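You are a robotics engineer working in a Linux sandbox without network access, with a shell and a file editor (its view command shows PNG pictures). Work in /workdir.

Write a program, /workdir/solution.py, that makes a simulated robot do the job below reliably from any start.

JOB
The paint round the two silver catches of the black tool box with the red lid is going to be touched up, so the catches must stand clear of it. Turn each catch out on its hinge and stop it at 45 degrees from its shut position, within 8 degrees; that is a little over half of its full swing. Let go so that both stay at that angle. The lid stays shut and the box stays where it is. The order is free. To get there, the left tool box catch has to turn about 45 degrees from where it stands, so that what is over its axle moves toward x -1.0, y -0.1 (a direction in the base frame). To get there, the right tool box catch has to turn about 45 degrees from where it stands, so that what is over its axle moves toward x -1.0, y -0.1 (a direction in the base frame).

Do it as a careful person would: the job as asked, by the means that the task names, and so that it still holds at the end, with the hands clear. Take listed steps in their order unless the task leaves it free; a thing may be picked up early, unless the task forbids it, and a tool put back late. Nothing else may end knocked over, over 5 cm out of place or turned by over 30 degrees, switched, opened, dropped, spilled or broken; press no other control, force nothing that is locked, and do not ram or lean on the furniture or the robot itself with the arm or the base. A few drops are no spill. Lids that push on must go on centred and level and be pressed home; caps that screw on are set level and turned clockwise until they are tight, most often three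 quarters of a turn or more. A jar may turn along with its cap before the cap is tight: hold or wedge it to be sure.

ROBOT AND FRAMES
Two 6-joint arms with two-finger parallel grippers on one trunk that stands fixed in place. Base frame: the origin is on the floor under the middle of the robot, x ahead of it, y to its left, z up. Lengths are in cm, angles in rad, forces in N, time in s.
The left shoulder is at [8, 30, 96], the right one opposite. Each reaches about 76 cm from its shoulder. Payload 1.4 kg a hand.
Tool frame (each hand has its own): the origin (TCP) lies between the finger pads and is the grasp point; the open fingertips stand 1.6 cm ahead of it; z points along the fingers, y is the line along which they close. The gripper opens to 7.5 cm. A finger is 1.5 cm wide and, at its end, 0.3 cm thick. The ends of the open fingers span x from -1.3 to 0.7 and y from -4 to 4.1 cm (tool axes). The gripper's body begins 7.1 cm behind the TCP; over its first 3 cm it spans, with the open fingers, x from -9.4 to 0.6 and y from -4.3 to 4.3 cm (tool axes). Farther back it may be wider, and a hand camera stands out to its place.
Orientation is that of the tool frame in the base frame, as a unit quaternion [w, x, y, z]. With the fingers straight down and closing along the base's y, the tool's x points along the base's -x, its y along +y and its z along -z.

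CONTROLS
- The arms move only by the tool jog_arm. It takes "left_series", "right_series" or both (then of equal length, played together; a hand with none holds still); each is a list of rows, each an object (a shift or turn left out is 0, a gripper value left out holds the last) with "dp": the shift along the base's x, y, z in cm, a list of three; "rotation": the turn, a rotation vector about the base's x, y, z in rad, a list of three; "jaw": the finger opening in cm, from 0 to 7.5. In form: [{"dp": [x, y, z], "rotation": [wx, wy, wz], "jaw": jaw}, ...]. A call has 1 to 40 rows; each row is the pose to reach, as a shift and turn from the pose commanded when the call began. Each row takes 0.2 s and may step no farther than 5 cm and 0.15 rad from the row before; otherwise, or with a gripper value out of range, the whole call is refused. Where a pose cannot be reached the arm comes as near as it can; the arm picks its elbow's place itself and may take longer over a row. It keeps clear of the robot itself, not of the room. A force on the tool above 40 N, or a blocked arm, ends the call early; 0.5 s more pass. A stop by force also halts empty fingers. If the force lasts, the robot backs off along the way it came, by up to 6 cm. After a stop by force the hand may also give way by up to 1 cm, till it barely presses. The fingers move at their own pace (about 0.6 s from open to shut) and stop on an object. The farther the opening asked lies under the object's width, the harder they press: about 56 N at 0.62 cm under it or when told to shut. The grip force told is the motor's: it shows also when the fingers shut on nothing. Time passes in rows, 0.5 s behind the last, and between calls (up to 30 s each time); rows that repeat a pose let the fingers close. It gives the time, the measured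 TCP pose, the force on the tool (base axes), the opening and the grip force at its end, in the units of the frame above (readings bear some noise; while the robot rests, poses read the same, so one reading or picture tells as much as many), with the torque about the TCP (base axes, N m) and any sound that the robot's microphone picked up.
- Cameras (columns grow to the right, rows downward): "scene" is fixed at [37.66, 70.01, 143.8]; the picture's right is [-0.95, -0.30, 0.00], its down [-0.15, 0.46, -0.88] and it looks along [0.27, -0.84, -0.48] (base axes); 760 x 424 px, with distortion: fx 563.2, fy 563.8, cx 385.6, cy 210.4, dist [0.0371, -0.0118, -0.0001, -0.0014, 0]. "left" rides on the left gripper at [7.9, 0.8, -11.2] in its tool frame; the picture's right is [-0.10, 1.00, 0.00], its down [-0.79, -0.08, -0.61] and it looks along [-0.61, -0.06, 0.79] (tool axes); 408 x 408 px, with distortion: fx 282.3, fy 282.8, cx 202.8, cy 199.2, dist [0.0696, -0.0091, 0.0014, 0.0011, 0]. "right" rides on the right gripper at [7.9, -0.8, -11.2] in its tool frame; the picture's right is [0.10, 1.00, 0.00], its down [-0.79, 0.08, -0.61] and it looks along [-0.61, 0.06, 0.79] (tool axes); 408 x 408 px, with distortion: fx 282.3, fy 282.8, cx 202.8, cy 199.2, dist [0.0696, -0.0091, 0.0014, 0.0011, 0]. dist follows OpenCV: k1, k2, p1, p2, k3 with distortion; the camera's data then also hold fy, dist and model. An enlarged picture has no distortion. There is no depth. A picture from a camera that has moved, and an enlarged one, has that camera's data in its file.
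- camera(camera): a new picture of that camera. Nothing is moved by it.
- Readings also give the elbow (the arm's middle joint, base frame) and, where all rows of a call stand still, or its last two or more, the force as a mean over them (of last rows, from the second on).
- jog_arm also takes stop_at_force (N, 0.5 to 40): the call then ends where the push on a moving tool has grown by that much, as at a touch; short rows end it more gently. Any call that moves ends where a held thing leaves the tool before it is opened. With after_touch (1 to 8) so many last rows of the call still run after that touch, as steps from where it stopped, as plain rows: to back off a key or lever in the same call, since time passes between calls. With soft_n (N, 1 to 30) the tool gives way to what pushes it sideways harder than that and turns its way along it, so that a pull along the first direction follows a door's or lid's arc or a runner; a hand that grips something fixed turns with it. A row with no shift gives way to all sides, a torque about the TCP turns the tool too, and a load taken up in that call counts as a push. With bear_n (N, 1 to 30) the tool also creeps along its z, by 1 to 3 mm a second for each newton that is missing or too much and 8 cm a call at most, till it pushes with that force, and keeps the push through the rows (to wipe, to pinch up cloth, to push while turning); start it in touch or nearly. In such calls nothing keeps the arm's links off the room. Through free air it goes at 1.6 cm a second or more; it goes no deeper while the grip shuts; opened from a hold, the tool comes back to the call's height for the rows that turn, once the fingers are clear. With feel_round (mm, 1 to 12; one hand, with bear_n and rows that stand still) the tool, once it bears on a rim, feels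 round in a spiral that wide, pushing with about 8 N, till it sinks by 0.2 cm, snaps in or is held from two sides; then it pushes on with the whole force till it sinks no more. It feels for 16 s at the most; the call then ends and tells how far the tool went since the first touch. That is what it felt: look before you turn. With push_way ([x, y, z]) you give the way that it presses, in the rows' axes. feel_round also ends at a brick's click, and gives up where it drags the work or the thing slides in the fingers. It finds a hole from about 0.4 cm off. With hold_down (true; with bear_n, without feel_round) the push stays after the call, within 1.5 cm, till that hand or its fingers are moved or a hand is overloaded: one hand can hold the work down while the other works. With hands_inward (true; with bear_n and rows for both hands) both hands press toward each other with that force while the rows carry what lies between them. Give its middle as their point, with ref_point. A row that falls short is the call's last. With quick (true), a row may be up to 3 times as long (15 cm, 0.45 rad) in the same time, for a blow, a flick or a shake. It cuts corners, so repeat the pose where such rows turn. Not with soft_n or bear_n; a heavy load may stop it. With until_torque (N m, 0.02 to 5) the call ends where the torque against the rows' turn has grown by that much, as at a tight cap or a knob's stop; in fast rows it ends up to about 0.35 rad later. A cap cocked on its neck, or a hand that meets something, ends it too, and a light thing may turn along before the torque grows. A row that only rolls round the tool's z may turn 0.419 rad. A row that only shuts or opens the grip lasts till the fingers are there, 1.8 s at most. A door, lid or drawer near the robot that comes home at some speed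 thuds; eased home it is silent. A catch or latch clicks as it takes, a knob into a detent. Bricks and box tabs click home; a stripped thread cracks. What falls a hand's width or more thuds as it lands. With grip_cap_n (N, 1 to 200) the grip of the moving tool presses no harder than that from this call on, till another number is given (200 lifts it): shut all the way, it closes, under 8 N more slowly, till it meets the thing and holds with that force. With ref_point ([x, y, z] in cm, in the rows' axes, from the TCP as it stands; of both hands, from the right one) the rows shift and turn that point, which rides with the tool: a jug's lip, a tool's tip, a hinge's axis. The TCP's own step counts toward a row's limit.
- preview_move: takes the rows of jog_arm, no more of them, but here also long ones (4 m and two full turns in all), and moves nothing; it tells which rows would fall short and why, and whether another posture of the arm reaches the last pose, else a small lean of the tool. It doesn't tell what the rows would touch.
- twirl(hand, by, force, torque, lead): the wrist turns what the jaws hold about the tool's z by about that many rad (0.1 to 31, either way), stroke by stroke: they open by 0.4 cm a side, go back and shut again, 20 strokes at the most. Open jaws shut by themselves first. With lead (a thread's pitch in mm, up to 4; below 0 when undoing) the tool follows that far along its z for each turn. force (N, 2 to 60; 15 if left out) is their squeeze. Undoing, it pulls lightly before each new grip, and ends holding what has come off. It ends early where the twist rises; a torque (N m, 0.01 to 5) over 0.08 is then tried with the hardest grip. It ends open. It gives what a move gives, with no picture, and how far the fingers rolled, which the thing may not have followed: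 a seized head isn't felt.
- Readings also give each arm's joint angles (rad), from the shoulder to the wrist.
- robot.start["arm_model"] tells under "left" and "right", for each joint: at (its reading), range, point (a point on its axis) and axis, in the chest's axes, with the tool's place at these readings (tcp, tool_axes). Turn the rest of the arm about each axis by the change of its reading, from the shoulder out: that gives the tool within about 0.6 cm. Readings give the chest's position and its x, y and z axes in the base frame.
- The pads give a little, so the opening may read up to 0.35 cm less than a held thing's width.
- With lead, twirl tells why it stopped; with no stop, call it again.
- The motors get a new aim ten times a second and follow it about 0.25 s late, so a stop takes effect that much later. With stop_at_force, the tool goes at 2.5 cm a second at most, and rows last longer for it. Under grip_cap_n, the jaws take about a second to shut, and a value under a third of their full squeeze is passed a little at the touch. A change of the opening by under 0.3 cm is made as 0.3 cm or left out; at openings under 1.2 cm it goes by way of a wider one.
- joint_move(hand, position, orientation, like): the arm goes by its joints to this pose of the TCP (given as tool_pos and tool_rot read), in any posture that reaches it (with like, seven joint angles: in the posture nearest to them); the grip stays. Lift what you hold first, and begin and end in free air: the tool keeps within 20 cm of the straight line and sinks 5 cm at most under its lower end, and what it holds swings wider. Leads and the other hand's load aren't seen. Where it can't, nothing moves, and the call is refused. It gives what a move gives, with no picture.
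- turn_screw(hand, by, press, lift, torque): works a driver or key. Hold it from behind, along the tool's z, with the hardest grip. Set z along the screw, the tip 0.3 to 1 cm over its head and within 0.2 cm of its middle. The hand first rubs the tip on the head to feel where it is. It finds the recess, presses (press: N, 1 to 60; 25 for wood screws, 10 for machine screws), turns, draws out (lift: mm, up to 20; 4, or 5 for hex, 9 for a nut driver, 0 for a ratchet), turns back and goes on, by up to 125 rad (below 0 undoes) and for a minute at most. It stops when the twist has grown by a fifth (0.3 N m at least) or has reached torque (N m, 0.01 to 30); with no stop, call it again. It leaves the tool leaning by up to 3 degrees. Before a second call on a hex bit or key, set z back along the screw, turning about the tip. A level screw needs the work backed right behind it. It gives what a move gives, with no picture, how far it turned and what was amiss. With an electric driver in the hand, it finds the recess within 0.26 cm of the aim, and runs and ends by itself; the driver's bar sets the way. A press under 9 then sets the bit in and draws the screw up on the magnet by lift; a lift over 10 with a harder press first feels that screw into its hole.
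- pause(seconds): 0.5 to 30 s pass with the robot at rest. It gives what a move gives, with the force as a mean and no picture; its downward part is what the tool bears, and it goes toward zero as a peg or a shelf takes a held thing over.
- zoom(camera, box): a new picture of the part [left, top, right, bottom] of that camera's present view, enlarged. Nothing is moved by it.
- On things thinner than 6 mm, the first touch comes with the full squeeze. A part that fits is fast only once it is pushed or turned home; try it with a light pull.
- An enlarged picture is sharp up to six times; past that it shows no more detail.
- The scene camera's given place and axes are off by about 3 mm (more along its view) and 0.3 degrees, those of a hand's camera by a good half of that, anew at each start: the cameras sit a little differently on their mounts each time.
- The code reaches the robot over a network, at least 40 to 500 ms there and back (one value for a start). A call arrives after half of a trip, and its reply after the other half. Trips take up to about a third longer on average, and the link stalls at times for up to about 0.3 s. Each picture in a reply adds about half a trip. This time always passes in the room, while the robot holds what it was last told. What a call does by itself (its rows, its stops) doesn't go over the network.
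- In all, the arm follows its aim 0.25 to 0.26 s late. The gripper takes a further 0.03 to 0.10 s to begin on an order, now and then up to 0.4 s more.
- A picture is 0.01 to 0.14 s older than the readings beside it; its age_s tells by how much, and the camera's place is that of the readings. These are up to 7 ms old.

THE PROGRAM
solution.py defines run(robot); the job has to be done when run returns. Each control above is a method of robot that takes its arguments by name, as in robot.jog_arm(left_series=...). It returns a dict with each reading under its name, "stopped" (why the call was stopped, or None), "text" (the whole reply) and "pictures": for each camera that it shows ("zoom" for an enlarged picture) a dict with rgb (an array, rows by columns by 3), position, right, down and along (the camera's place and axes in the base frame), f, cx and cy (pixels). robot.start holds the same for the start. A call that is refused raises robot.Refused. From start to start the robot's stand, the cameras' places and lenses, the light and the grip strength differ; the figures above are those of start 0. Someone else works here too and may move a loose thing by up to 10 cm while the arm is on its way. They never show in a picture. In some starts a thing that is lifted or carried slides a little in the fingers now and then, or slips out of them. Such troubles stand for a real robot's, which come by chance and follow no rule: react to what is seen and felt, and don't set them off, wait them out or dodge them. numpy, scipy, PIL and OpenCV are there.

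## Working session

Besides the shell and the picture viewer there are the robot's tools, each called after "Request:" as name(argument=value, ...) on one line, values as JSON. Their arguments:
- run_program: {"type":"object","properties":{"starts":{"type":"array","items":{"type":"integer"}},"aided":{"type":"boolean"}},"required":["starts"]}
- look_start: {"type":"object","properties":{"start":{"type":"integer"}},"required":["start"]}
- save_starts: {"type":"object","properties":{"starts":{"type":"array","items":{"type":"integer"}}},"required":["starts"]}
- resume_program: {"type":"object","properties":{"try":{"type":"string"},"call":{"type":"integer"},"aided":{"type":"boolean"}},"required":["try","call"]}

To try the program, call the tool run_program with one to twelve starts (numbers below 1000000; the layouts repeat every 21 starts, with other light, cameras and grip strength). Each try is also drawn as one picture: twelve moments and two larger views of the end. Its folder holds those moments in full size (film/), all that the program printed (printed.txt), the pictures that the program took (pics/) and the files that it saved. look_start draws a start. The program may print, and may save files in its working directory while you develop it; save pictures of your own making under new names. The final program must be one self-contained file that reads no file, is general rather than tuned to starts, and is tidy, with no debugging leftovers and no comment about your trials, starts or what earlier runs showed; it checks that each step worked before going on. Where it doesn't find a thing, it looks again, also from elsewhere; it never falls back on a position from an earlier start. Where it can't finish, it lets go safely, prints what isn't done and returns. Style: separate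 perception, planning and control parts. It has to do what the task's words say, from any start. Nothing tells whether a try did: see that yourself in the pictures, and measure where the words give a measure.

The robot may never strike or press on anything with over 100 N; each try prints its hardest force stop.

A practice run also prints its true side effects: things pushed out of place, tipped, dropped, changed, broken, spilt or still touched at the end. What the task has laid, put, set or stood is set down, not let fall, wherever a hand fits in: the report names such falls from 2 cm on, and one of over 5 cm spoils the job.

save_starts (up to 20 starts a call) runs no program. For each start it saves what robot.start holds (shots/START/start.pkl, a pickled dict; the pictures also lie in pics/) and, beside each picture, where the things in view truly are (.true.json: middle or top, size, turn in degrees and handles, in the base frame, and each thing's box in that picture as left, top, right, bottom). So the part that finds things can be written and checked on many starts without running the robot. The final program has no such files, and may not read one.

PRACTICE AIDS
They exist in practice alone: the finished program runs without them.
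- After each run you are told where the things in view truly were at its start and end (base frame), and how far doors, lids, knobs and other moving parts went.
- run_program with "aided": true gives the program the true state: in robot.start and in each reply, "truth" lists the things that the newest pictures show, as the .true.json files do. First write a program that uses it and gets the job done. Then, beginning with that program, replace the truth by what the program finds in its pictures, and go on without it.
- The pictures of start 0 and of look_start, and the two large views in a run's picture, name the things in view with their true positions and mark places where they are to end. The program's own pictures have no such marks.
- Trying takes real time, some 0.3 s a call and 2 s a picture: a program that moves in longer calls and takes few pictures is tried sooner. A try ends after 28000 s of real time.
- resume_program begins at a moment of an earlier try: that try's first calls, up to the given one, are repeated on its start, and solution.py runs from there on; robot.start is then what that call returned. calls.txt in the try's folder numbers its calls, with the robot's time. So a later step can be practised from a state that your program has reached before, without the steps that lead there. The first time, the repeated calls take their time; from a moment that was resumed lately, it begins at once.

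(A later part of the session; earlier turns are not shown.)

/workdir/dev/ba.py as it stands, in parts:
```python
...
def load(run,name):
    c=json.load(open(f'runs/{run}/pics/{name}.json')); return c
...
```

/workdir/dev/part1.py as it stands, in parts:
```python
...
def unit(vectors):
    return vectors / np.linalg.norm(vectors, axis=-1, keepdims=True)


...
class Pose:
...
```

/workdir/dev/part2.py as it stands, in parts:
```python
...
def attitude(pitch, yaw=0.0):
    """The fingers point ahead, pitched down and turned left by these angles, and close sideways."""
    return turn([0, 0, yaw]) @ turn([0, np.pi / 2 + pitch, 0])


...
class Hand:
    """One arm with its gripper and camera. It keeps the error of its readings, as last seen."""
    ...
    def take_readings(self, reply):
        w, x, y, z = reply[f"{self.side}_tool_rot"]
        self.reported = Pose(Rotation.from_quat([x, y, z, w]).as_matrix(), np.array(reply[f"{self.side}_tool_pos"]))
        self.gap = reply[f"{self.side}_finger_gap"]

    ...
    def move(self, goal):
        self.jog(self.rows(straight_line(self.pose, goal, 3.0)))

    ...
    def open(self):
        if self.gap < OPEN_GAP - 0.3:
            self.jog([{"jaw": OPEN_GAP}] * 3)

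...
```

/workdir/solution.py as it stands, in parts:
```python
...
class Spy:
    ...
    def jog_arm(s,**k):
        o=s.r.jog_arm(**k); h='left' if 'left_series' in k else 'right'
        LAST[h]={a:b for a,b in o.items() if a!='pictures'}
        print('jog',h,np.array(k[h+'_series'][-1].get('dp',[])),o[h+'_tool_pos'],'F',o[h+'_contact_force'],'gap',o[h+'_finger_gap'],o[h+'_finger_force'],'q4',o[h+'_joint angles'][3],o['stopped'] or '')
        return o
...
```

```bash
cd /workdir && ls runs/008_start3 runs/008_start3/film | head -40; cat runs/008_start3/calls.txt | cut -c1-220 | sed -n 30,70p; for s in 0 1 5 6 9; do echo == $s; grep -v -e '^jog left' -e 'LOOK left' runs/008_start$s/printed.txt | cut -c1-170 | head -30; done
```

```text
runs/008_start3:
calls.txt
film
film.png
log.pkl
pics
printed.txt
solution.py

runs/008_start3/film:
00_0s.png
01_7s.png
02_31s.png
03_45s.png
04_57s.png
05_70s.png
06_90s.png
07_103s.png
08_124s.png
09_139s.png
10_163s.png
11_174s.png
30 51.3 s camera
31 56.5 s jog_arm
32 56.9 s camera
33 60.9 s jog_arm
34 61.3 s camera
35 64.1 s jog_arm
36 64.4 s camera
37 65.8 s preview_move
38 66.2 s preview_move
39 66.5 s preview_move
40 66.9 s preview_move
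41 67.2 s preview_move
42 69.9 s jog_arm
43 70.2 s camera
44 73.7 s jog_arm
45 74.0 s camera
46 77.0 s jog_arm
47 77.4 s camera
48 78.7 s camera
49 81.3 s jog_arm
50 81.6 s camera
51 84.4 s jog_arm
52 84.8 s camera
53 87.5 s jog_arm
54 89.7 s jog_arm
55 90.1 s camera
56 93.2 s jog_arm
57 93.6 s camera
58 94.9 s preview_move
59 95.3 s preview_move
60 95.6 s preview_move
61 96.0 s preview_move
62 96.3 s preview_move
63 98.8 s jog_arm
64 99.1 s camera
65 103.0 s jog_arm
66 103.4 s camera
67 106.2 s jog_arm
68 106.6 s camera
69 109.1 s jog_arm
70 109.4 s camera
== 0
attitude [1. 0. 0.]
jog right [22.41 25.03  4.86] [61.87, -5.29, 93.25] F [-4.1, -3.0, 0.7] gap 7.49 0.1 q4 1.573 
   LOOK right [-17.05 -11.14   4.6 ] off [-0.81  0.05  0.58] [-1.04 -2.3  -0.34] ang 4.3 TRUE 0.0 [[76.3, 18.2], [77.8, -3.7]] 0.92 1.00
jog right [ 7.03  0.64 -1.1 ] [68.82, -4.31, 92.39] F [-1.7, -1.7, 1.0] gap 7.49 0.2 q4 1.36 
   LOOK right [ -9.85 -10.13   3.66] off [-0.67  0.6   0.44] [-0.32 -2.61 -1.86] ang 0.8 TRUE 0.0 [[76.3, 18.2], [77.8, -3.7]] 0.88 0.97
attitude [1.   0.06 0.06]
jog right [ 2.96 -1.04  1.56] [71.79, -5.24, 94.05] F [-3.9, -1.2, 0.0] gap 7.49 0.0 q4 1.288 
   LOOK right [ -6.96 -11.32   5.38] off [-0.68  0.58  0.48] [ 0.07 -2.11 -2.11] ang -0.1 TRUE 0.0 [[76.3, 18.2], [77.8, -3.7]] 0.95 0.92
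jog right [3.35 0.38 0.04] [75.2, -4.83, 94.63] F [-7.7, -2.7, 0.7] gap 7.49 0.0 q4 1.009 
   LOOK right [ -3.56 -11.2    5.99] off [-0.7   0.54  0.53] [-0.04 -1.72 -1.85] ang -0.3 TRUE 0.0 [[76.3, 18.2], [77.8, -3.7]] 0.78 0.91
jog right [ 2.16  0.31 -0.44] [77.46, -4.55, 94.15] F [-8.6, -3.3, 1.5] gap 7.49 0.0 q4 0.738 
   LOOK right [ -1.27 -11.06   5.5 ] off [-0.68  0.55  0.51] [-0.1  -1.53 -1.66] ang -0.4 TRUE 0.0 [[76.3, 18.2], [77.8, -3.7]] 0.69 0.93
jog right [] [77.47, -4.42, 93.95] F [-2.0, -0.8, 1.3] gap 3.98 6.8 q4 0.728 
   LOOK right [ -1.23 -10.89   5.31] off [-0.65  0.59  0.51] [ 0.01 -1.43 -1.77] ang -0.3 TRUE 0.1 [[76.2, 18.2], [77.8, -3.8]] 0.75 0.91
jog right [-1.15 -0.08 -0.24] [76.73, -4.46, 93.94] F [15.2, 6.4, -0.2] gap 4.02 6.3 q4 0.848 
   LOOK right [ -1.93 -10.88   5.26] off [-0.58  0.53  0.54] [ 0.06 -1.36 -1.8 ] ang 7.1 TRUE 8.3 [[76.2, 18.2], [77.8, -3.8]] 0.81 0.95
jog right [-1.11 -0.08 -0.39] [75.53, -4.43, 93.67] F [8.1, 3.7, 0.8] gap 4.02 6.3 q4 0.981 
   LOOK right [ -3.1  -10.86   5.16] off [-0.58  0.49  0.65] [-0.12 -0.71 -1.79] ang 12.3 TRUE 21.1 [[76.2, 18.2], [77.8, -3.8]] 0.90 0.59
jog right [-1.07 -0.08 -0.49] [74.47, -4.48, 93.23] F [7.9, 3.0, 0.5] gap 4.02 6.5 q4 1.082 
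   LOOK right [ -4.12 -10.87   4.75] off [-0.55  0.48  0.66] [ 0.02 -0.97 -1.9 ] ang 25.2 TRUE 33.4 [[76.2, 18.2], [77.8, -3.8]] 1.00 0.63
jog right [-0.93 -0.07 -0.72] [73.61, -4.55, 92.61] F [6.8, 3.6, 0.2] gap 4.02 7.3 q4 1.155 
   LOOK right [ -5.21 -10.88   4.11] off [-0.77  0.44  0.66] [-0.31  0.07 -1.2 ] ang 42.4 TRUE 44.7 [[76.2, 18.2], [77.8, -3.8]] 1.00 0.94
jog right [-0.16 -0.01 -0.19] [73.42, -4.55, 92.42] F [7.4, 2.2, -0.4] gap 4.02 6.6 q4 1.171 
   LOOK right [ -5.4  -10.88   3.9 ] off [-0.76  0.45  0.65] [-0.3  -0.13 -1.23] ang 45.2 TRUE 47.7 [[76.2, 18.2], [77.8, -3.8]] 0.98 0.95
jog right [] [73.18, -4.91, 91.34] F [4.3, 2.0, -0.7] gap 7.49 0.1 q4 1.185 
jog right [-4.34 -0.31  1.  ] [68.92, -5.32, 91.47] F [5.4, 2.3, -1.9] gap 7.49 0.1 q4 1.482 
jog right [-6.08 -0.12  1.12] [62.72, -5.54, 92.54] F [1.4, -0.2, -2.7] gap 7.49 0.0 q4 1.569 
   LOOK right [-16.25 -11.38   3.9 ] off [-0.87  0.15  0.54] [-1.13 -2.02 -0.49] ang 44.6 TRUE 47.8 [[76.2, 18.2], [77.8, -3.8]] 0.98 0.82
jog right [ 6.21  0.82 -0.4 ] [68.61, -4.55, 93.29] F [-3.4, -1.9, 2.8] gap 7.49 0.0 q4 1.381 
   LOOK right [-10.2  -10.51   4.77] off [-0.88  0.52  0.53] [-0.53 -1.97 -1.23] ang 46.4 TRUE 47.8 [[76.2, 18.2], [77.8, -3.8]] 0.88 0.85
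== 1
attitude [1. 0. 0.]
jog right [21.88 19.82  4.23] [61.36, -10.24, 92.7] F [-5.2, -3.1, 0.8] gap 7.5 0.0 q4 1.744 
   LOOK right [-16.98 -11.75   3.45] off [-0.64 -0.74 -0.55] [-1.57  0.67  0.76] ang 2.4 TRUE 0.0 [[76.3, 13.2], [77.8, -8.7]] 0.97 1.00
jog right [6.92 1.21 0.05] [68.3, -8.76, 92.97] F [-8.7, -3.1, 2.4] gap 7.5 0.1 q4 1.541 
   LOOK right [ -9.59 -10.2    3.56] off [-0.31 -0.21 -0.72] [-1.3   0.26 -0.48] ang 0.1 TRUE 0.0 [[76.3, 13.2], [77.8, -8.7]] 0.96 0.96
attitude [1. 0. 0.]
jog right [ 2.71 -0.63  2.04] [71.01, -9.4, 95.19] F [-5.5, -2.3, 1.6] gap 7.5 0.0 q4 1.421 
   LOOK right [ -6.86 -11.07   5.72] off [-0.26 -0.24 -0.75] [-1.23  0.18 -0.71] ang -0.4 TRUE 0.0 [[76.3, 13.2], [77.8, -8.7]] 0.98 0.96
jog right [ 3.27  0.29 -0.12] [74.34, -9.18, 95.42] F [-6.0, -3.1, 0.3] gap 7.5 0.0 q4 1.189 
   LOOK right [ -3.55 -11.12   5.98] off [-0.26 -0.3  -0.73] [-1.38  0.73 -0.44] ang -0.3 TRUE 0.0 [[76.3, 13.2], [77.8, -8.7]] 0.84 0.97
jog right [ 2.15  0.26 -0.37] [76.6, -8.9, 95.14] F [-2.4, 0.0, 1.2] gap 7.5 0.1 q4 0.977 
   LOOK right [ -1.25 -10.99   5.65] off [-0.25 -0.29 -0.78] [-1.38  0.99 -0.36] ang -0.3 TRUE 0.0 [[76.3, 13.2], [77.8, -8.7]] 0.63 0.97
jog right [] [76.61, -8.9, 94.93] F [-4.5, -1.8, 1.1] gap 4.0 5.2 q4 0.972 
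   LOOK right [ -1.21 -11.04   5.45] off [-0.24 -0.35 -0.77] [-1.27  1.01 -0.43] ang -0.5 TRUE 0.0 [[76.3, 13.2], [77.8, -8.7]] 0.70 0.95
jog right [-1.15 -0.08 -0.24] [75.8, -8.89, 94.77] F [8.4, 2.3, 0.2] gap 4.01 5.1 q4 1.066 
   LOOK right [ -1.98 -11.04   5.3 ] off [-0.17 -0.4  -0.77] [-1.24  1.13 -0.54] ang 7.6 TRUE 8.7 [[76.3, 13.2], [77.8, -8.7]] 0.85 0.91
jog right [-1.11 -0.07 -0.4 ] [74.7, -8.93, 94.32] F [7.2, 2.1, 0.6] gap 4.0 5.2 q4 1.164 
   LOOK right [ -3.01 -11.03   4.92] off [-0.12 -0.45 -0.69] [-1.12  1.04 -0.74] ang 17.1 TRUE 21.0 [[76.3, 13.2], [77.8, -8.7]] 0.90 0.83
jog right [-1.02 -0.07 -0.58] [73.75, -8.97, 93.7] F [7.2, 3.6, -1.1] gap 4.01 5.1 q4 1.243 
   LOOK right [ -3.94 -11.02   4.4 ] off [-0.08 -0.44 -0.6 ] [-1.2   1.48 -0.78] ang 22.0 TRUE 32.7 [[76.3, 13.2], [77.8, -8.7]] 1.00 0.88
jog right [-0.97 -0.06 -0.66] [72.79, -9.0, 92.8] F [6.6, 2.3, -0.2] gap 4.01 5.7 q4 1.312 
   LOOK right [ -5.14 -11.03   3.43] off [-0.32 -0.49 -0.65] [-1.5   2.06 -0.09] ang 42.6 TRUE 46.4 [[76.3, 13.2], [77.8, -8.7]] 1.00 0.97
jog right [-0.15 -0.01 -0.18] [72.6, -9.0, 92.54] F [6.2, 2.1, 0.3] gap 4.01 5.3 q4 1.325 
   LOOK right [ -5.34 -11.03   3.21] off [-0.35 -0.49 -0.64] [-1.54  2.17 -0.03] ang 45.6 TRUE 49.5 [[76.3, 13.2], [77.8, -8.7]] 1.00 0.91
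jog right [] [72.61, -9.01, 92.52] F [0.3, -0.1, 0.0] gap 7.5 0.1 q4 1.325 
jog right [-4.57 -0.3   1.  ] [67.89, -9.44, 92.31] F [5.0, 1.6, -2.0] gap 7.5 0.0 q4 1.614 
jog right [-5.84 -0.22  1.02] [62.13, -9.68, 93.94] F [5.3, 1.2, -1.8] gap 7.5 0.1 q4 1.74 
   LOOK right [-16.09 -11.19   4.53] off [-0.57 -0.69 -0.7 ] [-1.69  0.53  0.51] ang 46.4 TRUE 49.5 [[76.3, 13.2], [77.8, -8.7]] 0.98 0.85
jog right [ 6.06  0.59 -1.03] [67.52, -9.23, 93.39] F [-5.6, -1.7, 1.2] gap 7.5 0.0 q4 1.59 
   LOOK right [-10.58 -10.75   4.08] off [-0.46 -0.34 -0.6 ] [-1.61  1.03  0.15] ang 47.2 TRUE 49.5 [[76.3, 13.2], [77.8, -8.7]] 0.90 0.80
== 5
attitude [1. 0. 0.]
jog right [17.88 20.37  4.67] [57.27, -10.24, 93.1] F [-3.0, -1.8, 0.7] gap 7.49 0.0 q4 1.927 
   LOOK right [-15.64 -11.08   4.26] off [0.6  0.27 0.23] [ 1.07 -2.75 -1.43] ang 1.7 TRUE 0.0 [[71.3, 13.2], [72.8, -8.7]] 0.97 1.00
jog right [ 5.63  0.45 -0.76] [62.95, -9.54, 92.6] F [-4.3, -1.6, -0.1] gap 7.49 0.1 q4 1.822 
   LOOK right [ -9.93 -10.62   4.04] off [0.57 0.45 0.5 ] [ 1.36 -2.28 -1.39] ang -0.1 TRUE 0.0 [[71.3, 13.2], [72.8, -8.7]] 0.90 1.00
attitude [1. 0. 0.]
jog right [ 3.04 -0.18  1.56] [65.91, -9.6, 94.26] F [-4.2, -1.5, 2.9] gap 7.49 0.1 q4 1.707 
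   LOOK right [ -7.08 -10.91   5.84] off [0.46 0.38 0.63] [ 1.4  -1.93 -1.34] ang -0.3 TRUE 0.0 [[71.3, 13.2], [72.8, -8.7]] 0.95 0.99
jog right [ 3.5   0.14 -0.24] [69.53, -9.32, 94.48] F [-5.0, -2.2, 1.4] gap 7.49 0.2 q4 1.51 
   LOOK right [ -3.52 -10.97   6.14] off [0.42 0.28 0.7 ] [ 1.27 -1.18 -1.  ] ang -0.2 TRUE 0.0 [[71.3, 13.2], [72.8, -8.7]] 0.87 0.99
jog right [ 2.13  0.11 -0.54] [71.62, -9.27, 93.79] F [-6.2, -1.9, 1.0] gap 7.49 0.1 q4 1.379 
   LOOK right [ -1.46 -11.07   5.45] off [0.38 0.26 0.66] [ 1.19 -0.86 -0.83] ang -0.2 TRUE 0.0 [[71.3, 13.2], [72.8, -8.7]] 0.67 0.96
jog right [] [71.62, -9.17, 93.52] F [-3.5, -1.0, 1.8] gap 4.79 6.2 q4 1.372 
   LOOK right [ -1.41 -10.92   5.16] off [0.41 0.3  0.69] [ 1.29 -0.83 -0.91] ang -0.4 TRUE 0.0 [[71.2, 13.2], [72.8, -8.8]] 0.71 0.88
right catch: the fingers met something wider than the plate
jog right [] [71.62, -9.06, 93.56] F [-0.7, 0.2, 0.2] gap 7.49 0.0 q4 1.372 
jog right [-8.55 -0.56  1.  ] [63.3, -10.18, 93.39] F [4.0, 2.4, -2.0] gap 7.49 0.1 q4 1.855 
jog right [-6.2  -0.01 -1.  ] [57.49, -10.07, 92.77] F [3.4, 1.4, -1.6] gap 7.49 0.0 q4 1.929 
   LOOK right [-15.57 -11.15   4.21] off [0.44 0.04 0.52] [ 0.73 -1.57 -0.49] ang 2.9 TRUE 0.0 [[71.2, 13.2], [72.8, -8.8]] 0.93 1.00
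jog right [ 5.54  0.52 -0.71] [62.17, -9.29, 92.3] F [-0.4, -0.1, 0.4] gap 7.49 0.1 q4 1.854 
   LOOK right [-10.68 -10.18   3.73] off [0.56 0.54 0.5 ] [ 1.38 -2.33 -1.44] ang -0.3 TRUE 0.0 [[71.2, 13.2], [72.8, -8.8]] 0.91 1.00
attitude [1. 0. 0.]
jog right [ 3.84 -0.57  2.12] [66.3, -9.83, 94.8] F [-5.2, -1.6, 1.5] gap 7.49 0.1 q4 1.691 
   LOOK right [ -6.76 -11.17   6.38] off [0.39 0.39 0.6 ] [ 1.26 -1.91 -1.54] ang -0.3 TRUE 0.0 [[71.2, 13.2], [72.8, -8.8]] 0.91 1.00
jog right [ 3.15  0.38 -0.53] [69.36, -9.51, 94.62] F [-0.7, -0.3, 0.3] gap 7.49 0.1 q4 1.52 
   LOOK right [ -3.71 -11.08   6.25] off [0.41 0.3  0.68] [ 1.22 -1.27 -1.06] ang -0.3 TRUE 0.0 [[71.2, 13.2], [72.8, -8.8]] 0.91 0.99
jog right [ 2.31  0.23 -0.4 ] [71.63, -9.26, 94.25] F [-6.4, -1.9, 2.2] gap 7.49 0.0 q4 1.372 
   LOOK right [ -1.44 -11.04   5.9 ] off [0.37 0.28 0.7 ] [ 1.13 -0.88 -0.92] ang -0.2 TRUE 0.0 [[71.2, 13.2], [72.8, -8.8]] 0.71 0.97
jog right [] [71.71, -9.14, 94.08] F [-3.4, -1.2, 1.7] gap 4.0 5.8 q4 1.368 
   LOOK right [ -1.32 -10.92   5.71] off [0.43 0.29 0.69] [ 1.22 -0.85 -0.92] ang -0.2 TRUE 0.1 [[71.2, 13.2], [72.8, -8.8]] 0.77 0.95
== 6
attitude [1. 0. 0.]
jog right [21.63 25.28  4.28] [61.15, -4.96, 92.8] F [-2.5, -1.0, 0.7] gap 7.49 0.1 q4 1.618 
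   LOOK right [-16.74 -11.02   4.03] off [-0.63  0.21 -0.16] [ 0.92 -2.69 -1.52] ang 0.9 TRUE 0.0 [[76.3, 18.2], [77.8, -3.8]] 0.97 1.00
jog right [ 6.72  0.49 -0.53] [67.71, -4.28, 92.46] F [-8.7, -4.8, 1.5] gap 7.49 0.0 q4 1.408 
   LOOK right [-10.26 -10.6    3.99] off [-0.72  0.42  0.15] [ 1.28 -2.37 -1.54] ang -0.4 TRUE 0.0 [[76.3, 18.2], [77.8, -3.8]] 0.95 1.00
attitude [1.   0.06 0.06]
jog right [ 3.45 -0.54  1.24] [71.12, -4.59, 93.66] F [-5.6, -2.1, 1.8] gap 7.49 0.0 q4 1.314 
   LOOK right [ -7.  -11.2   5.4] off [-0.82  0.33  0.34] [ 1.36 -1.29 -1.29] ang -0.5 TRUE 0.0 [[76.3, 18.2], [77.8, -3.8]] 0.92 0.97
jog right [3.43 0.26 0.03] [74.74, -4.25, 94.16] F [-8.4, -2.2, 2.4] gap 7.49 0.0 q4 1.03 
   LOOK right [ -3.42 -11.2    5.93] off [-0.86  0.27  0.37] [ 1.25 -0.92 -1.04] ang -0.5 TRUE 0.0 [[76.3, 18.2], [77.8, -3.8]] 0.72 0.97
jog right [ 2.04  0.29 -0.37] [76.79, -3.94, 93.99] F [-8.4, -3.1, 1.2] gap 7.49 0.0 q4 0.78 
   LOOK right [ -1.33 -10.97   5.72] off [-0.85  0.27  0.36] [ 1.2  -0.83 -1.01] ang -0.6 TRUE 0.0 [[76.3, 18.2], [77.8, -3.8]] 0.64 0.95
jog right [] [76.91, -4.1, 93.91] F [-8.1, -3.0, 1.9] gap 4.03 5.7 q4 0.773 
   LOOK right [ -1.23 -11.21   5.64] off [-0.82  0.2   0.33] [ 1.25 -0.78 -1.02] ang -0.5 TRUE -0.0 [[76.3, 18.2], [77.8, -3.7]] 0.67 0.95
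jog right [-1.15 -0.08 -0.24] [76.08, -4.08, 93.73] F [8.5, 3.5, -0.9] gap 4.03 6.9 q4 0.887 
   LOOK right [ -1.96 -11.22   5.49] off [-0.74  0.14  0.36] [ 1.34 -0.68 -1.15] ang 7.7 TRUE 8.7 [[76.3, 18.2], [77.8, -3.7]] 0.77 0.98
jog right [-1.1  -0.08 -0.4 ] [75.01, -4.05, 93.31] F [7.9, 3.4, -0.1] gap 4.03 6.5 q4 1.002 
   LOOK right [ -2.94 -11.22   5.17] off [-0.63  0.05  0.5 ] [ 1.34 -0.48 -1.37] ang 13.4 TRUE 20.6 [[76.3, 18.2], [77.8, -3.7]] 0.87 0.67
jog right [-1.06 -0.07 -0.51] [73.84, -4.14, 92.49] F [5.8, 2.1, 0.3] gap 4.03 6.8 q4 1.105 
   LOOK right [ -4.13 -11.21   4.4 ] off [-0.69  0.06  0.52] [ 1.2  -0.17 -1.19] ang 25.0 TRUE 34.9 [[76.3, 18.2], [77.8, -3.7]] 1.00 0.61
jog right [-0.93 -0.06 -0.71] [72.82, -4.21, 91.35] F [7.9, 2.8, 0.4] gap 4.03 6.9 q4 1.185 
   LOOK right [ -5.36 -11.22   3.22] off [-0.88  0.02  0.52] [ 0.88  0.71 -0.59] ang 47.0 TRUE 51.0 [[76.3, 18.2], [77.8, -3.7]] 1.00 0.88
jog right [] [72.83, -4.21, 91.33] F [-0.8, -0.4, -0.1] gap 7.49 0.0 q4 1.185 
jog right [-4.67 -0.32  1.  ] [68.11, -4.8, 91.35] F [1.4, -0.1, -1.6] gap 7.49 0.0 q4 1.508 
jog right [-5.95  0.09  0.85] [62.15, -4.71, 92.41] F [7.6, 4.6, -2.8] gap 7.49 0.2 q4 1.587 
   LOOK right [-16.02 -11.07   3.88] off [-0.86 -0.09  0.14] [ 0.55 -1.44 -0.46] ang 47.8 TRUE 51.0 [[76.3, 18.2], [77.8, -3.7]] 0.99 0.81
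jog right [ 6.    0.49 -0.38] [67.62, -4.08, 92.78] F [-5.4, -2.6, 0.9] gap 7.49 0.1 q4 1.415 
   LOOK right [-10.59 -10.54   4.53] off [-0.97  0.25  0.38] [ 0.89 -0.92 -0.57] ang 48.8 TRUE 51.0 [[76.3, 18.2], [77.8, -3.7]] 0.96 0.82
jog right [-27.97 -25.85  -4.42] [40.03, -29.94, 88.47] F [-4.2, 1.2, -0.4] gap 7.49 0.1 q4 1.634 
Done: the left catch stands at 44.6 degrees.
== 9
attitude [1. 0. 0.]
jog right [22.67 24.84  4.63] [61.84, -5.39, 93.2] F [-3.7, -2.8, 1.7] gap 7.51 0.0 q4 1.58 
   LOOK right [-17.16 -11.6    3.64] off [-0.91 -0.5  -0.46] [ 4.19 -8.03  0.54] ang 14.9 TRUE 0.0 [[76.3, 18.2], [77.8, -3.7]] 0.73 1.00
jog right [ 7.1   1.1  -0.14] [68.75, -3.79, 93.34] F [-6.8, -4.3, 1.9] gap 7.51 0.2 q4 1.21 
   LOOK right [-9.68 -9.99  5.36] off [-0.47  0.03  1.13] [ 4.02 -4.02 -0.17] ang 1.3 TRUE 0.0 [[76.3, 18.2], [77.8, -3.7]] 0.93 1.00
attitude [0.99 0.12 0.12]
jog right [ 2.85 -1.56 -0.53] [71.93, -5.5, 93.3] F [-2.5, 1.4, 2.6] gap 7.51 0.1 q4 1.299 
   LOOK right [ -7.05 -12.21   5.72] off [-0.89 -0.3   1.53] [ 3.67 -3.    1.09] ang 0.9 TRUE 0.0 [[76.3, 18.2], [77.8, -3.7]] 0.75 0.96
jog right [ 3.32  1.09 -0.49] [75.17, -4.35, 92.74] F [-8.2, -2.9, 0.3] gap 7.51 0.2 q4 1.004 
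   LOOK right [ -3.81 -11.32   5.19] off [-0.97 -0.3   1.54] [ 3.58 -3.05  1.  ] ang 1.3 TRUE 0.0 [[76.3, 18.2], [77.8, -3.7]] 0.77 0.91
jog right [2.25 0.38 0.3 ] [77.51, -4.02, 93.06] F [-6.5, -1.9, 1.4] gap 7.51 0.1 q4 0.714 
   LOOK right [ -1.58 -11.14   5.49] off [-1.06 -0.31  1.54] [ 3.4  -3.64  0.99] ang 1.2 TRUE 0.0 [[76.3, 18.2], [77.8, -3.7]] 0.73 0.86
jog right [] [77.53, -4.04, 93.07] F [-3.3, -1.1, 1.5] gap 4.05 7.7 q4 0.71 
   LOOK right [ -1.47 -11.17   5.52] off [-0.97 -0.31  1.56] [ 3.69 -2.78  0.94] ang 0.5 TRUE 0.0 [[76.3, 18.2], [77.8, -3.7]] 0.63 0.89
jog right [-1.15 -0.08 -0.26] [76.62, -4.08, 92.84] F [6.9, 2.9, 0.2] gap 4.07 4.5 q4 0.846 
   LOOK right [ -2.28 -11.15   5.32] off [-0.89 -0.33  1.59] [ 3.54 -3.42  0.75] ang 8.8 TRUE 8.9 [[76.3, 18.2], [77.8, -3.7]] 0.83 0.90
jog right [-1.1  -0.08 -0.42] [75.5, -4.05, 92.4] F [7.9, 3.6, 1.0] gap 4.07 4.8 q4 0.967 
   LOOK right [ -3.33 -11.16   4.93] off [-0.85 -0.44  1.64] [ 3.46 -2.24  0.86] ang 18.1 TRUE 20.3 [[76.3, 18.2], [77.8, -3.7]] 0.90 0.85
jog right [-1.01 -0.07 -0.6 ] [74.5, -4.16, 91.71] F [6.7, 3.0, -0.2] gap 4.09 5.7 q4 1.063 
   LOOK right [ -4.37 -11.16   4.24] off [-0.86 -0.41  1.62] [ 3.4  -2.07  0.93] ang 30.2 TRUE 32.7 [[76.3, 18.2], [77.8, -3.7]] 0.90 0.98
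jog right [-0.87 -0.06 -0.79] [73.66, -4.29, 90.84] F [8.0, 4.5, 0.7] gap 4.09 4.7 q4 1.134 
   LOOK right [ -5.2  -11.15   3.33] off [-0.87 -0.35  1.58] [ 3.42 -2.2   0.86] ang 41.6 TRUE 45.2 [[76.3, 18.2], [77.8, -3.7]] 0.90 0.98
jog right [-0.22 -0.02 -0.25] [73.38, -4.28, 90.44] F [5.4, 2.5, -0.2] gap 4.07 5.0 q4 1.155 
   LOOK right [ -5.47 -11.15   2.95] off [-0.84 -0.35  1.65] [ 3.39 -2.17  0.88] ang 45.7 TRUE 50.0 [[76.3, 18.2], [77.8, -3.7]] 0.90 0.98
jog right [] [73.27, -4.4, 89.7] F [-1.9, -1.0, 0.2] gap 7.47 0.1 q4 1.161 
jog right [-4.35 -0.3   1.  ] [68.98, -4.85, 89.95] F [4.6, 2.6, -3.0] gap 7.47 0.0 q4 1.466 
jog right [-6.06 -0.04  1.51] [62.77, -5.11, 91.13] F [0.7, -0.1, -2.6] gap 7.47 0.0 q4 1.485 
   LOOK right [-15.9  -11.27   2.92] off [-0.58 -0.38  0.9 ] [ 3.72 -3.23  0.14] ang 47.4 TRUE 50.0 [[76.3, 18.2], [77.8, -3.7]] 0.94 0.88
jog right [5.87 0.68 0.58] [68.39, -4.03, 93.21] F [-5.3, -2.9, 1.0] gap 7.47 0.2 q4 1.34 
   LOOK right [-10.53 -10.45   5.27] off [-0.93 -0.24  1.16] [ 3.88 -3.8   1.25] ang 50.0 TRUE 50.0 [[76.3, 18.2], [77.8, -3.7]] 0.79 0.92
```

View /workdir/runs/008_start3/film.png

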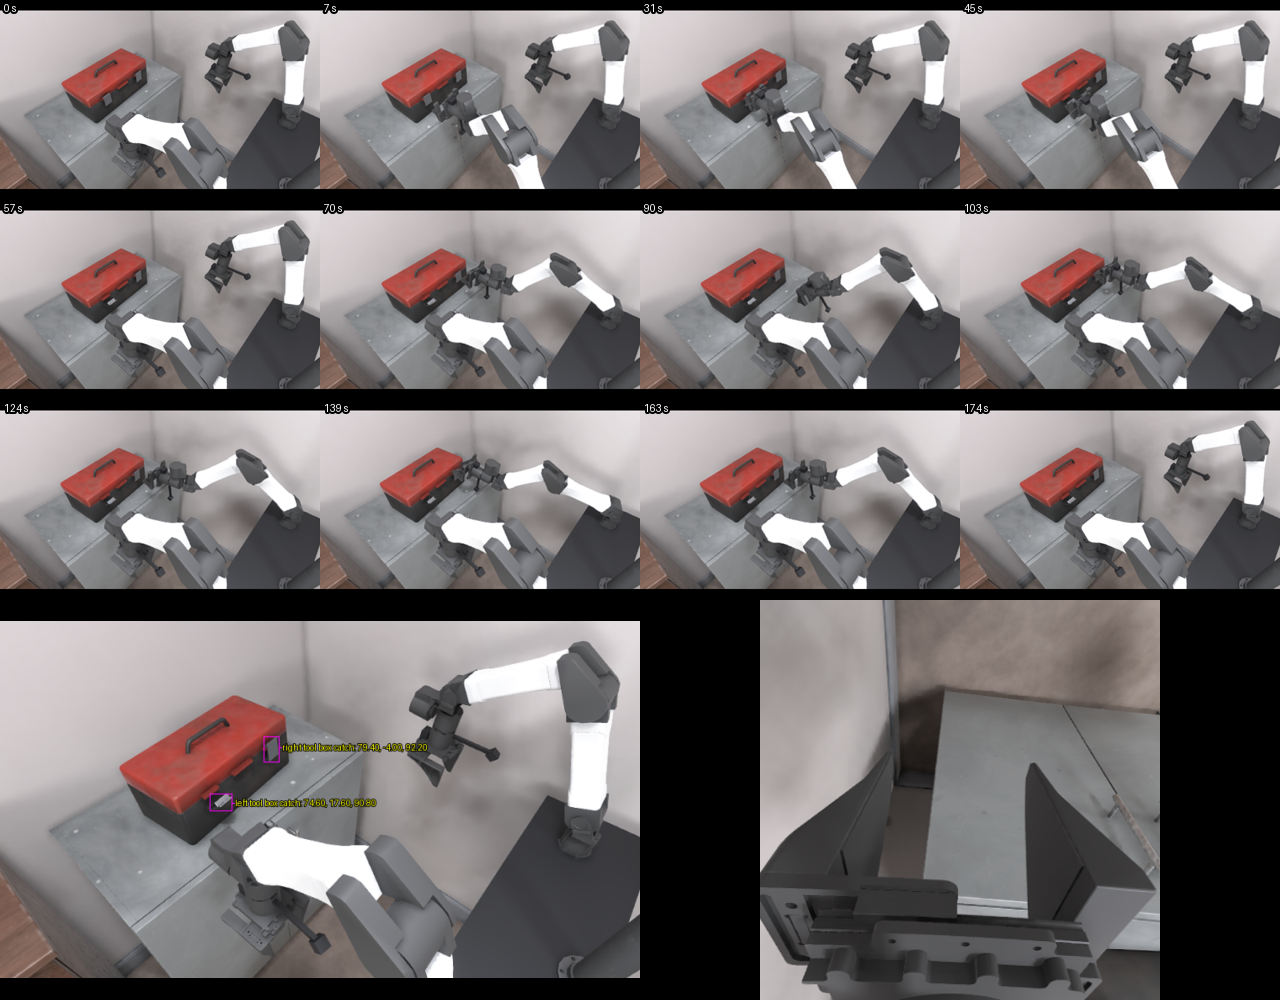

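```bash
cd /workdir && python3 - <<'E'
import pickle,numpy as np
np.set_printoptions(suppress=True,precision=3)
s=pickle.load(open('shots/3/start.pkl','rb'))
print([k for k in s])
m=s['arm_model']['right']
print(m if not isinstance(m,dict) else '\n'.join(f'{k}: {v}' for k,v in m.items()))
E
cat > dev/exp4.py <<'E'

def run(robot):
    np.set_printoptions(suppress=True,precision=2)
    h=Hand(robot,'right')
    def show(tag,o):
        print(tag,'t %.1f'%o['time'],o['right_tool_pos'],'F',o['right_contact_force'],'q',o['right_joint angles'],o.get('stopped') or '')
    def jog(rows,**k):
        o=robot.jog_arm(right_series=rows,**k); h.take_readings(o); return o
    d=unit(np.array([70.,26.,12.]))
    S=np.array([8,-30,96.])
    rot=attitude(-0.15,0.13)
    h.move(Pose(rot,S+60*d)); h.move(Pose(rot,S+71*d))
    show('base',robot.pause(seconds=0.5))
    for i in range(14):
        o=jog([{'dp':(d*0.1*(k+1)).tolist()} for k in range(4)])
        show('slow r=%.2f'%np.linalg.norm(h.reported.pos-S),o)
        for _ in range(2): show('     ',robot.pause(seconds=0.5))
    for i in range(4):
        o=jog([{'dp':(-d*0.1*(k+1)).tolist()} for k in range(14)])
        show('back r=%.2f'%np.linalg.norm(h.reported.pos-S),o)
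        for _ in range(2): show('     ',robot.pause(seconds=0.5))
    for i in range(2):
        o=jog([{'dp':(d*0.45*(k+1)).tolist()} for k in range(5)],stop_at_force=15)
        show('fast r=%.2f'%np.linalg.norm(h.reported.pos-S),o)
        for _ in range(8): show('     ',robot.pause(seconds=0.5))
E
cat dev/part1.py dev/part2.py dev/exp4.py > solution.py
```

```text
['stopped', 'text', 'time', 'left_tool_pos', 'left_tool_rot', 'left_contact_force', 'left_torque', 'left_finger_gap', 'left_finger_force', 'left_joint angles', 'left_elbow', 'right_tool_pos', 'right_tool_rot', 'right_contact_force', 'right_torque', 'right_finger_gap', 'right_finger_force', 'right_joint angles', 'right_elbow', 'chest position', 'chest axes', 'pictures', 'arm_model']
at: [0.00506, 0.4688, 0.0, 1.63171, 1.05418, 1.57848, -0.00454]
range: [[-2.58309, 3.01942], [-1.53589, 2.05949], [0.0, 0.0], [0.03491, 3.05433], [-1.53589, 1.53589], [0.03491, 3.10669], [-2.05949, 2.05949]]
point: [[6.0, -30.0, -4.09], [8.0, -29.99, 0.0], [8.0, -29.99, 0.0], [19.93, -29.93, 23.55], [44.1, -29.8, 16.35], [47.96, -29.78, 8.9], [43.96, -29.83, 5.42]]
axis: [[0.0, 0.0, 1.0], [-0.0051, 1.0, 0.0], [0.0, 0.0, 0.0], [-0.0051, 1.0, 0.0], [-0.0051, 1.0, 0.0], [-0.9999, -0.0051, 0.013], [-0.013, -0.0077, -0.9999]]
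slides: [False, False, False, False, False, False, False]
tcp: [39.39, -29.97, -7.62]
tool_axes: [[-0.9999, -0.0096, 0.0131], [-0.0097, 0.9999, -0.0075], [-0.013, -0.0077, -0.9999]]
```

Request:
run_program(starts=[3], aided=true)

```text
start 3: the program ran to its end; ended at 118 s after 75 calls; force stops 0; side effects: none; picture: runs/009_start3/film.png
truly, at the start (base frame, cm): left tool box catch middle [75.9, 18.2, 92.2], turned to 0.0 degrees (shut 0.0, open 80.0); right tool box catch middle [77.4, -3.8, 92.2], turned to 0.0 degrees (shut 0.0, open 80.0)
truly, at the end (base frame, cm): left tool box catch middle [75.9, 18.2, 92.2], turned to 0.0 degrees (shut 0.0, open 80.0); right tool box catch middle [77.4, -3.8, 92.2], turned to 0.0 degrees (shut 0.0, open 80.0); tool box lid middle [87.7, 8.0, 96.2], turned to -0.0 degrees (shut 0.0, open 105.0); tool box middle [87.8, 8.0, 86.3], turned -86.0 degrees
truly, parts that move: left tool box catch turns from 0 (shut) to 80 (open) degrees: 0 at the start, 0 to 0 on the way, 0 at the end; right tool box catch turns from 0 (shut) to 80 (open) degrees: 0 at the start, 0 to 0 on the way, 0 at the end; tool box lid turns from 0 (shut) to 105 (open) degrees: -0 at the start, -0 to -0 on the way, -0 at the end
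69, -0.627, 1.848, -0.047] 
      t 91.8 [72.51, -5.82, 105.66] F [5.3, 2.0, -0.7] q [0.415, 0.883, 0.0, 1.171, -0.627, 1.848, -0.047] 
      t 93.1 [72.51, -5.82, 105.66] F [6.5, 2.1, -0.9] q [0.415, 0.883, 0.0, 1.171, -0.627, 1.848, -0.047] 
fast r=71.19 t 95.2 [73.84, -5.4, 107.32] F [4.6, 2.1, -0.3] q [0.414, 0.941, 0.0, 1.021, -0.56, 1.85, -0.045] stopped in row 5 (right hand): the force on the tool changed by as much as was asked; the commanded pose now lies on the row's line, as far along as the tool got
      t 96.5 [73.84, -5.41, 107.32] F [3.2, 1.4, 0.1] q [0.414, 0.941, 0.0, 1.021, -0.56, 1.85, -0.045] 
      t 97.8 [73.84, -5.41, 107.32] F [4.2, 2.0, -0.5] q [0.414, 0.941, 0.0, 1.023, -0.56, 1.85, -0.045] 
      t 99.2 [73.84, -5.41, 107.32] F [3.0, 1.6, 0.8] q [0.414, 0.941, 0.0, 1.023, -0.56, 1.85, -0.045] 
      t 100.5 [73.84, -5.41, 107.32] F [3.9, 1.1, -0.6] q [0.414, 0.941, 0.0, 1.023, -0.56, 1.85, -0.045] 
      t 101.9 [73.84, -5.41, 107.32] F [2.6, 1.7, 0.1] q [0.414, 0.941, 0.0, 1.023, -0.56, 1.85, -0.045] 
      t 103.2 [73.84, -5.41, 107.32] F [2.3, 1.1, -0.7] q [0.414, 0.941, 0.0, 1.023, -0.56, 1.85, -0.045] 
      t 104.6 [73.83, -5.41, 107.33] F [3.2, 2.3, 0.1] q [0.414, 0.941, 0.0, 1.023, -0.56, 1.85, -0.045] 
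      t 105.9 [73.83, -5.41, 107.33] F [3.4, 1.4, -0.1] q [0.414, 0.939, 0.0, 1.023, -0.56, 1.85, -0.045] 
fast r=71.37 t 107.3 [73.97, -5.38, 107.63] F [1.2, 0.9, -0.4] q [0.414, 0.944, 0.0, 1.002, -0.545, 1.85, -0.047] stopped in row 3 (right hand): the force on the tool changed by as much as was asked; the commanded pose now lies on the row's line, as far along as the tool got
      t 108.7 [73.97, -5.38, 107.61] F [1.6, 0.4, 1.6] q [0.414, 0.944, 0.0, 1.002, -0.545, 1.85, -0.047] 
      t 110.0 [73.97, -5.38, 107.61] F [1.5, -0.1, 0.9] q [0.414, 0.944, 0.0, 1.002, -0.545, 1.85, -0.047] 
      t 111.3 [73.97, -5.38, 107.61] F [0.7, 1.5, -0.6] q [0.414, 0.944, 0.0, 1.002, -0.545, 1.85, -0.047] 
      t 112.7 [73.97, -5.38, 107.6] F [0.4, 0.4, 1.2] q [0.414, 0.944, 0.0, 1.002, -0.545, 1.85, -0.047] 
      t 114.1 [73.97, -5.38, 107.6] F [0.6, 0.5, 0.1] q [0.414, 0.944, 0.0, 1.002, -0.545, 1.85, -0.047] 
      t 115.4 [73.97, -5.39, 107.6] F [0.4, 0.1, -0.6] q [0.414, 0.944, 0.0, 1.002, -0.545, 1.85, -0.047] 
      t 116.7 [73.97, -5.39, 107.59] F [0.9, 1.4, -0.2] q [0.414, 0.944, 0.0, 1.002, -0.545, 1.85, -0.047] 
      t 118.1 [73.97, -5.39, 107.59] F [-0.4, 0.9, 0.1] q [0.414, 0.944, 0.0, 1.002, -0.545, 1.85, -0.047]
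```

```bash
cd /workdir && cut -c1-200 runs/009_start3/printed.txt | head -58
```

```text
base t 7.7 [73.69, -5.27, 107.93] F [-7.4, -3.4, -0.8] q [0.419, 0.932, 0.0, 1.012, -0.541, 1.859, -0.045] 
slow r=71.65 t 9.4 [74.11, -5.07, 107.88] F [-14.4, -6.2, -0.9] q [0.419, 0.958, 0.0, 0.969, -0.525, 1.859, -0.045] 
      t 10.7 [74.11, -5.1, 107.93] F [-7.8, -2.6, 0.4] q [0.419, 0.958, 0.0, 0.967, -0.525, 1.859, -0.045] 
      t 12.1 [74.12, -5.1, 107.93] F [-7.6, -3.3, -0.3] q [0.419, 0.958, 0.0, 0.967, -0.525, 1.859, -0.045] 
slow r=72.02 t 13.7 [74.46, -4.97, 107.99] F [-11.3, -4.3, -1.2] q [0.419, 0.979, 0.0, 0.927, -0.506, 1.857, -0.045] 
      t 15.1 [74.46, -4.97, 108.02] F [-7.5, -3.0, 0.3] q [0.419, 0.977, 0.0, 0.927, -0.506, 1.859, -0.045] 
      t 16.4 [74.46, -4.97, 108.02] F [-7.5, -2.7, -0.7] q [0.417, 0.977, 0.0, 0.927, -0.506, 1.859, -0.045] 
slow r=72.40 t 18.1 [74.79, -4.8, 108.05] F [-6.4, -2.7, -1.7] q [0.417, 1.002, 0.0, 0.881, -0.482, 1.859, -0.045] 
      t 19.5 [74.79, -4.8, 108.06] F [-6.9, -2.1, -0.6] q [0.417, 1.002, 0.0, 0.88, -0.482, 1.859, -0.045] 
      t 20.8 [74.8, -4.81, 108.06] F [-6.5, -3.1, 0.4] q [0.417, 1.002, 0.0, 0.88, -0.482, 1.859, -0.045] 
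slow r=72.78 t 22.5 [75.14, -4.67, 108.13] F [-8.7, -3.4, -0.9] q [0.417, 1.026, 0.0, 0.831, -0.457, 1.859, -0.045] 
      t 23.8 [75.14, -4.68, 108.14] F [-8.2, -2.6, -0.7] q [0.417, 1.026, 0.0, 0.831, -0.457, 1.859, -0.045] 
      t 25.2 [75.15, -4.68, 108.14] F [-6.5, -3.1, 0.0] q [0.417, 1.026, 0.0, 0.831, -0.457, 1.859, -0.045] 
slow r=73.24 t 26.8 [75.58, -4.52, 108.18] F [-12.1, -4.9, -1.9] q [0.417, 1.059, 0.0, 0.766, -0.424, 1.857, -0.045] 
      t 28.2 [75.57, -4.52, 108.21] F [-7.4, -2.4, -1.3] q [0.417, 1.058, 0.0, 0.766, -0.424, 1.857, -0.045] 
      t 29.5 [75.58, -4.53, 108.21] F [-7.3, -2.8, -1.1] q [0.417, 1.058, 0.0, 0.766, -0.424, 1.857, -0.045] 
slow r=73.59 t 31.2 [75.89, -4.39, 108.26] F [-11.0, -4.5, -1.4] q [0.417, 1.086, 0.0, 0.714, -0.398, 1.857, -0.045] 
      t 32.5 [75.89, -4.4, 108.28] F [-8.0, -3.2, -1.0] q [0.417, 1.086, 0.0, 0.714, -0.398, 1.857, -0.045] 
      t 33.9 [75.9, -4.41, 108.28] F [-7.9, -2.9, -0.6] q [0.417, 1.086, 0.0, 0.712, -0.398, 1.857, -0.045] 
slow r=73.95 t 35.5 [76.23, -4.3, 108.39] F [-6.4, -2.8, -0.2] q [0.415, 1.117, 0.0, 0.648, -0.361, 1.857, -0.045] 
      t 36.9 [76.23, -4.31, 108.4] F [-6.1, -2.4, -0.7] q [0.415, 1.117, 0.0, 0.646, -0.361, 1.857, -0.045] 
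      t 38.2 [76.23, -4.32, 108.4] F [-5.9, -2.4, 0.4] q [0.415, 1.117, 0.0, 0.646, -0.361, 1.857, -0.045] 
slow r=74.48 t 39.9 [76.72, -4.1, 108.41] F [-1.3, -0.2, -0.2] q [0.415, 1.176, 0.0, 0.527, -0.304, 1.855, -0.045] 
      t 41.2 [76.72, -4.1, 108.41] F [0.0, -0.4, 0.8] q [0.415, 1.176, 0.0, 0.529, -0.304, 1.855, -0.045] 
      t 42.6 [76.72, -4.11, 108.4] F [-0.1, 1.1, 1.1] q [0.415, 1.176, 0.0, 0.529, -0.304, 1.855, -0.045] 
slow r=74.88 t 44.2 [77.33, -3.81, 106.67] F [7.1, 3.0, -0.3] q [0.415, 1.278, 0.0, 0.363, -0.208, 1.855, -0.045] 
      t 45.6 [77.35, -3.82, 106.38] F [6.7, 2.5, -0.3] q [0.415, 1.278, 0.0, 0.374, -0.213, 1.855, -0.045] 
      t 46.9 [77.35, -3.82, 106.38] F [7.0, 2.3, 0.1] q [0.415, 1.278, 0.0, 0.374, -0.215, 1.855, -0.045] 
slow r=75.11 t 48.6 [77.03, -4.01, 110.15] F [-5.2, -2.6, 2.0] q [0.415, 1.271, 0.0, 0.305, -0.211, 1.855, -0.045] 
      t 49.9 [77.2, -3.94, 108.74] F [-4.2, -1.5, 1.0] q [0.415, 1.286, 0.0, 0.3, -0.19, 1.855, -0.045] 
      t 51.2 [77.2, -3.95, 108.75] F [-4.0, -1.1, 0.2] q [0.415, 1.286, 0.0, 0.3, -0.19, 1.855, -0.045] 
slow r=75.03 t 52.3 [77.2, -3.95, 108.75] F [-3.8, -1.3, 0.3] q [0.415, 1.286, 0.0, 0.298, -0.19, 1.855, -0.045] 
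      t 53.7 [77.2, -3.95, 108.76] F [-4.4, -2.2, 1.1] q [0.415, 1.288, 0.0, 0.298, -0.19, 1.855, -0.045] 
      t 55.0 [77.21, -3.96, 108.77] F [-3.8, -0.7, 0.7] q [0.415, 1.288, 0.0, 0.298, -0.19, 1.855, -0.045] 
slow r=75.04 t 56.7 [77.21, -3.96, 108.77] F [-2.7, -2.0, 1.9] q [0.415, 1.288, 0.0, 0.297, -0.19, 1.855, -0.045] 
      t 58.0 [77.21, -3.96, 108.78] F [-2.9, -1.1, 0.9] q [0.415, 1.288, 0.0, 0.297, -0.19, 1.855, -0.045] 
      t 59.4 [77.21, -3.97, 108.78] F [-2.9, -1.3, -0.7] q [0.415, 1.288, 0.0, 0.297, -0.19, 1.855, -0.045] 
slow r=75.09 t 60.8 [77.22, -3.99, 109.07] F [-3.0, -2.3, 0.9] q [0.414, 1.297, 0.0, 0.279, -0.194, 1.855, -0.045] 
      t 62.2 [77.17, -3.99, 109.06] F [-2.9, -0.5, 1.4] q [0.415, 1.295, 0.0, 0.278, -0.183, 1.855, -0.045] 
      t 63.5 [77.18, -4.0, 109.06] F [-2.0, -0.9, 1.9] q [0.415, 1.295, 0.0, 0.278, -0.183, 1.855, -0.045] 
slow r=75.05 t 65.0 [77.18, -4.0, 109.06] F [-3.1, -1.4, 1.2] q [0.414, 1.295, 0.0, 0.278, -0.183, 1.855, -0.045] 
      t 66.3 [77.18, -4.0, 109.07] F [-2.5, -0.6, 2.0] q [0.414, 1.295, 0.0, 0.276, -0.183, 1.855, -0.045] 
      t 67.7 [77.18, -4.01, 109.07] F [-2.7, -0.6, 1.4] q [0.414, 1.295, 0.0, 0.276, -0.183, 1.855, -0.045] 
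back r=73.68 t 71.3 [76.3, -4.34, 106.25] F [8.1, 3.7, -0.1] q [0.414, 1.119, 0.0, 0.703, -0.396, 1.85, -0.047] 
      t 72.7 [76.3, -4.34, 106.25] F [7.5, 4.1, -0.8] q [0.414, 1.119, 0.0, 0.703, -0.396, 1.85, -0.047] 
      t 74.0 [76.3, -4.35, 106.26] F [8.2, 3.2, -0.7] q [0.414, 1.119, 0.0, 0.703, -0.396, 1.85, -0.047] 
back r=72.28 t 77.7 [75.02, -4.88, 106.12] F [7.5, 3.7, -0.4] q [0.414, 1.019, 0.0, 0.899, -0.49, 1.85, -0.047] 
      t 79.0 [75.02, -4.88, 106.12] F [7.4, 3.2, -0.1] q [0.414, 1.019, 0.0, 0.899, -0.49, 1.85, -0.047] 
      t 80.4 [75.01, -4.88, 106.12] F [7.6, 3.1, 0.1] q [0.414, 1.019, 0.0, 0.899, -0.49, 1.85, -0.047] 
back r=70.98 t 84.1 [73.83, -5.36, 105.89] F [7.0, 2.8, -0.1] q [0.415, 0.949, 0.0, 1.04, -0.56, 1.848, -0.047] 
      t 85.4 [73.83, -5.37, 105.89] F [7.2, 2.7, 0.4] q [0.415, 0.949, 0.0, 1.04, -0.56, 1.848, -0.047] 
      t 86.8 [73.83, -5.37, 105.9] F [7.3, 3.1, -1.0] q [0.415, 0.949, 0.0, 1.04, -0.56, 1.848, -0.047] 
back r=69.58 t 90.4 [72.52, -5.82, 105.66] F [5.6, 2.5, -1.1] q [0.415, 0.883, 0.0, 1.169, -0.627, 1.848, -0.047] 
      t 91.8 [72.51, -5.82, 105.66] F [5.3, 2.0, -0.7] q [0.415, 0.883, 0.0, 1.171, -0.627, 1.848, -0.047] 
      t 93.1 [72.51, -5.82, 105.66] F [6.5, 2.1, -0.9] q [0.415, 0.883, 0.0, 1.171, -0.627, 1.848, -0.047] 
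fast r=71.19 t 95.2 [73.84, -5.4, 107.32] F [4.6, 2.1, -0.3] q [0.414, 0.941, 0.0, 1.021, -0.56, 1.85, -0.045] stopped in row 5 (right hand): the force on the tool changed by as much as was asked; the
      t 96.5 [73.84, -5.41, 107.32] F [3.2, 1.4, 0.1] q [0.414, 0.941, 0.0, 1.021, -0.56, 1.85, -0.045] 
      t 97.8 [73.84, -5.41, 107.32] F [4.2, 2.0, -0.5] q [0.414, 0.941, 0.0, 1.023, -0.56, 1.85, -0.045] 
```

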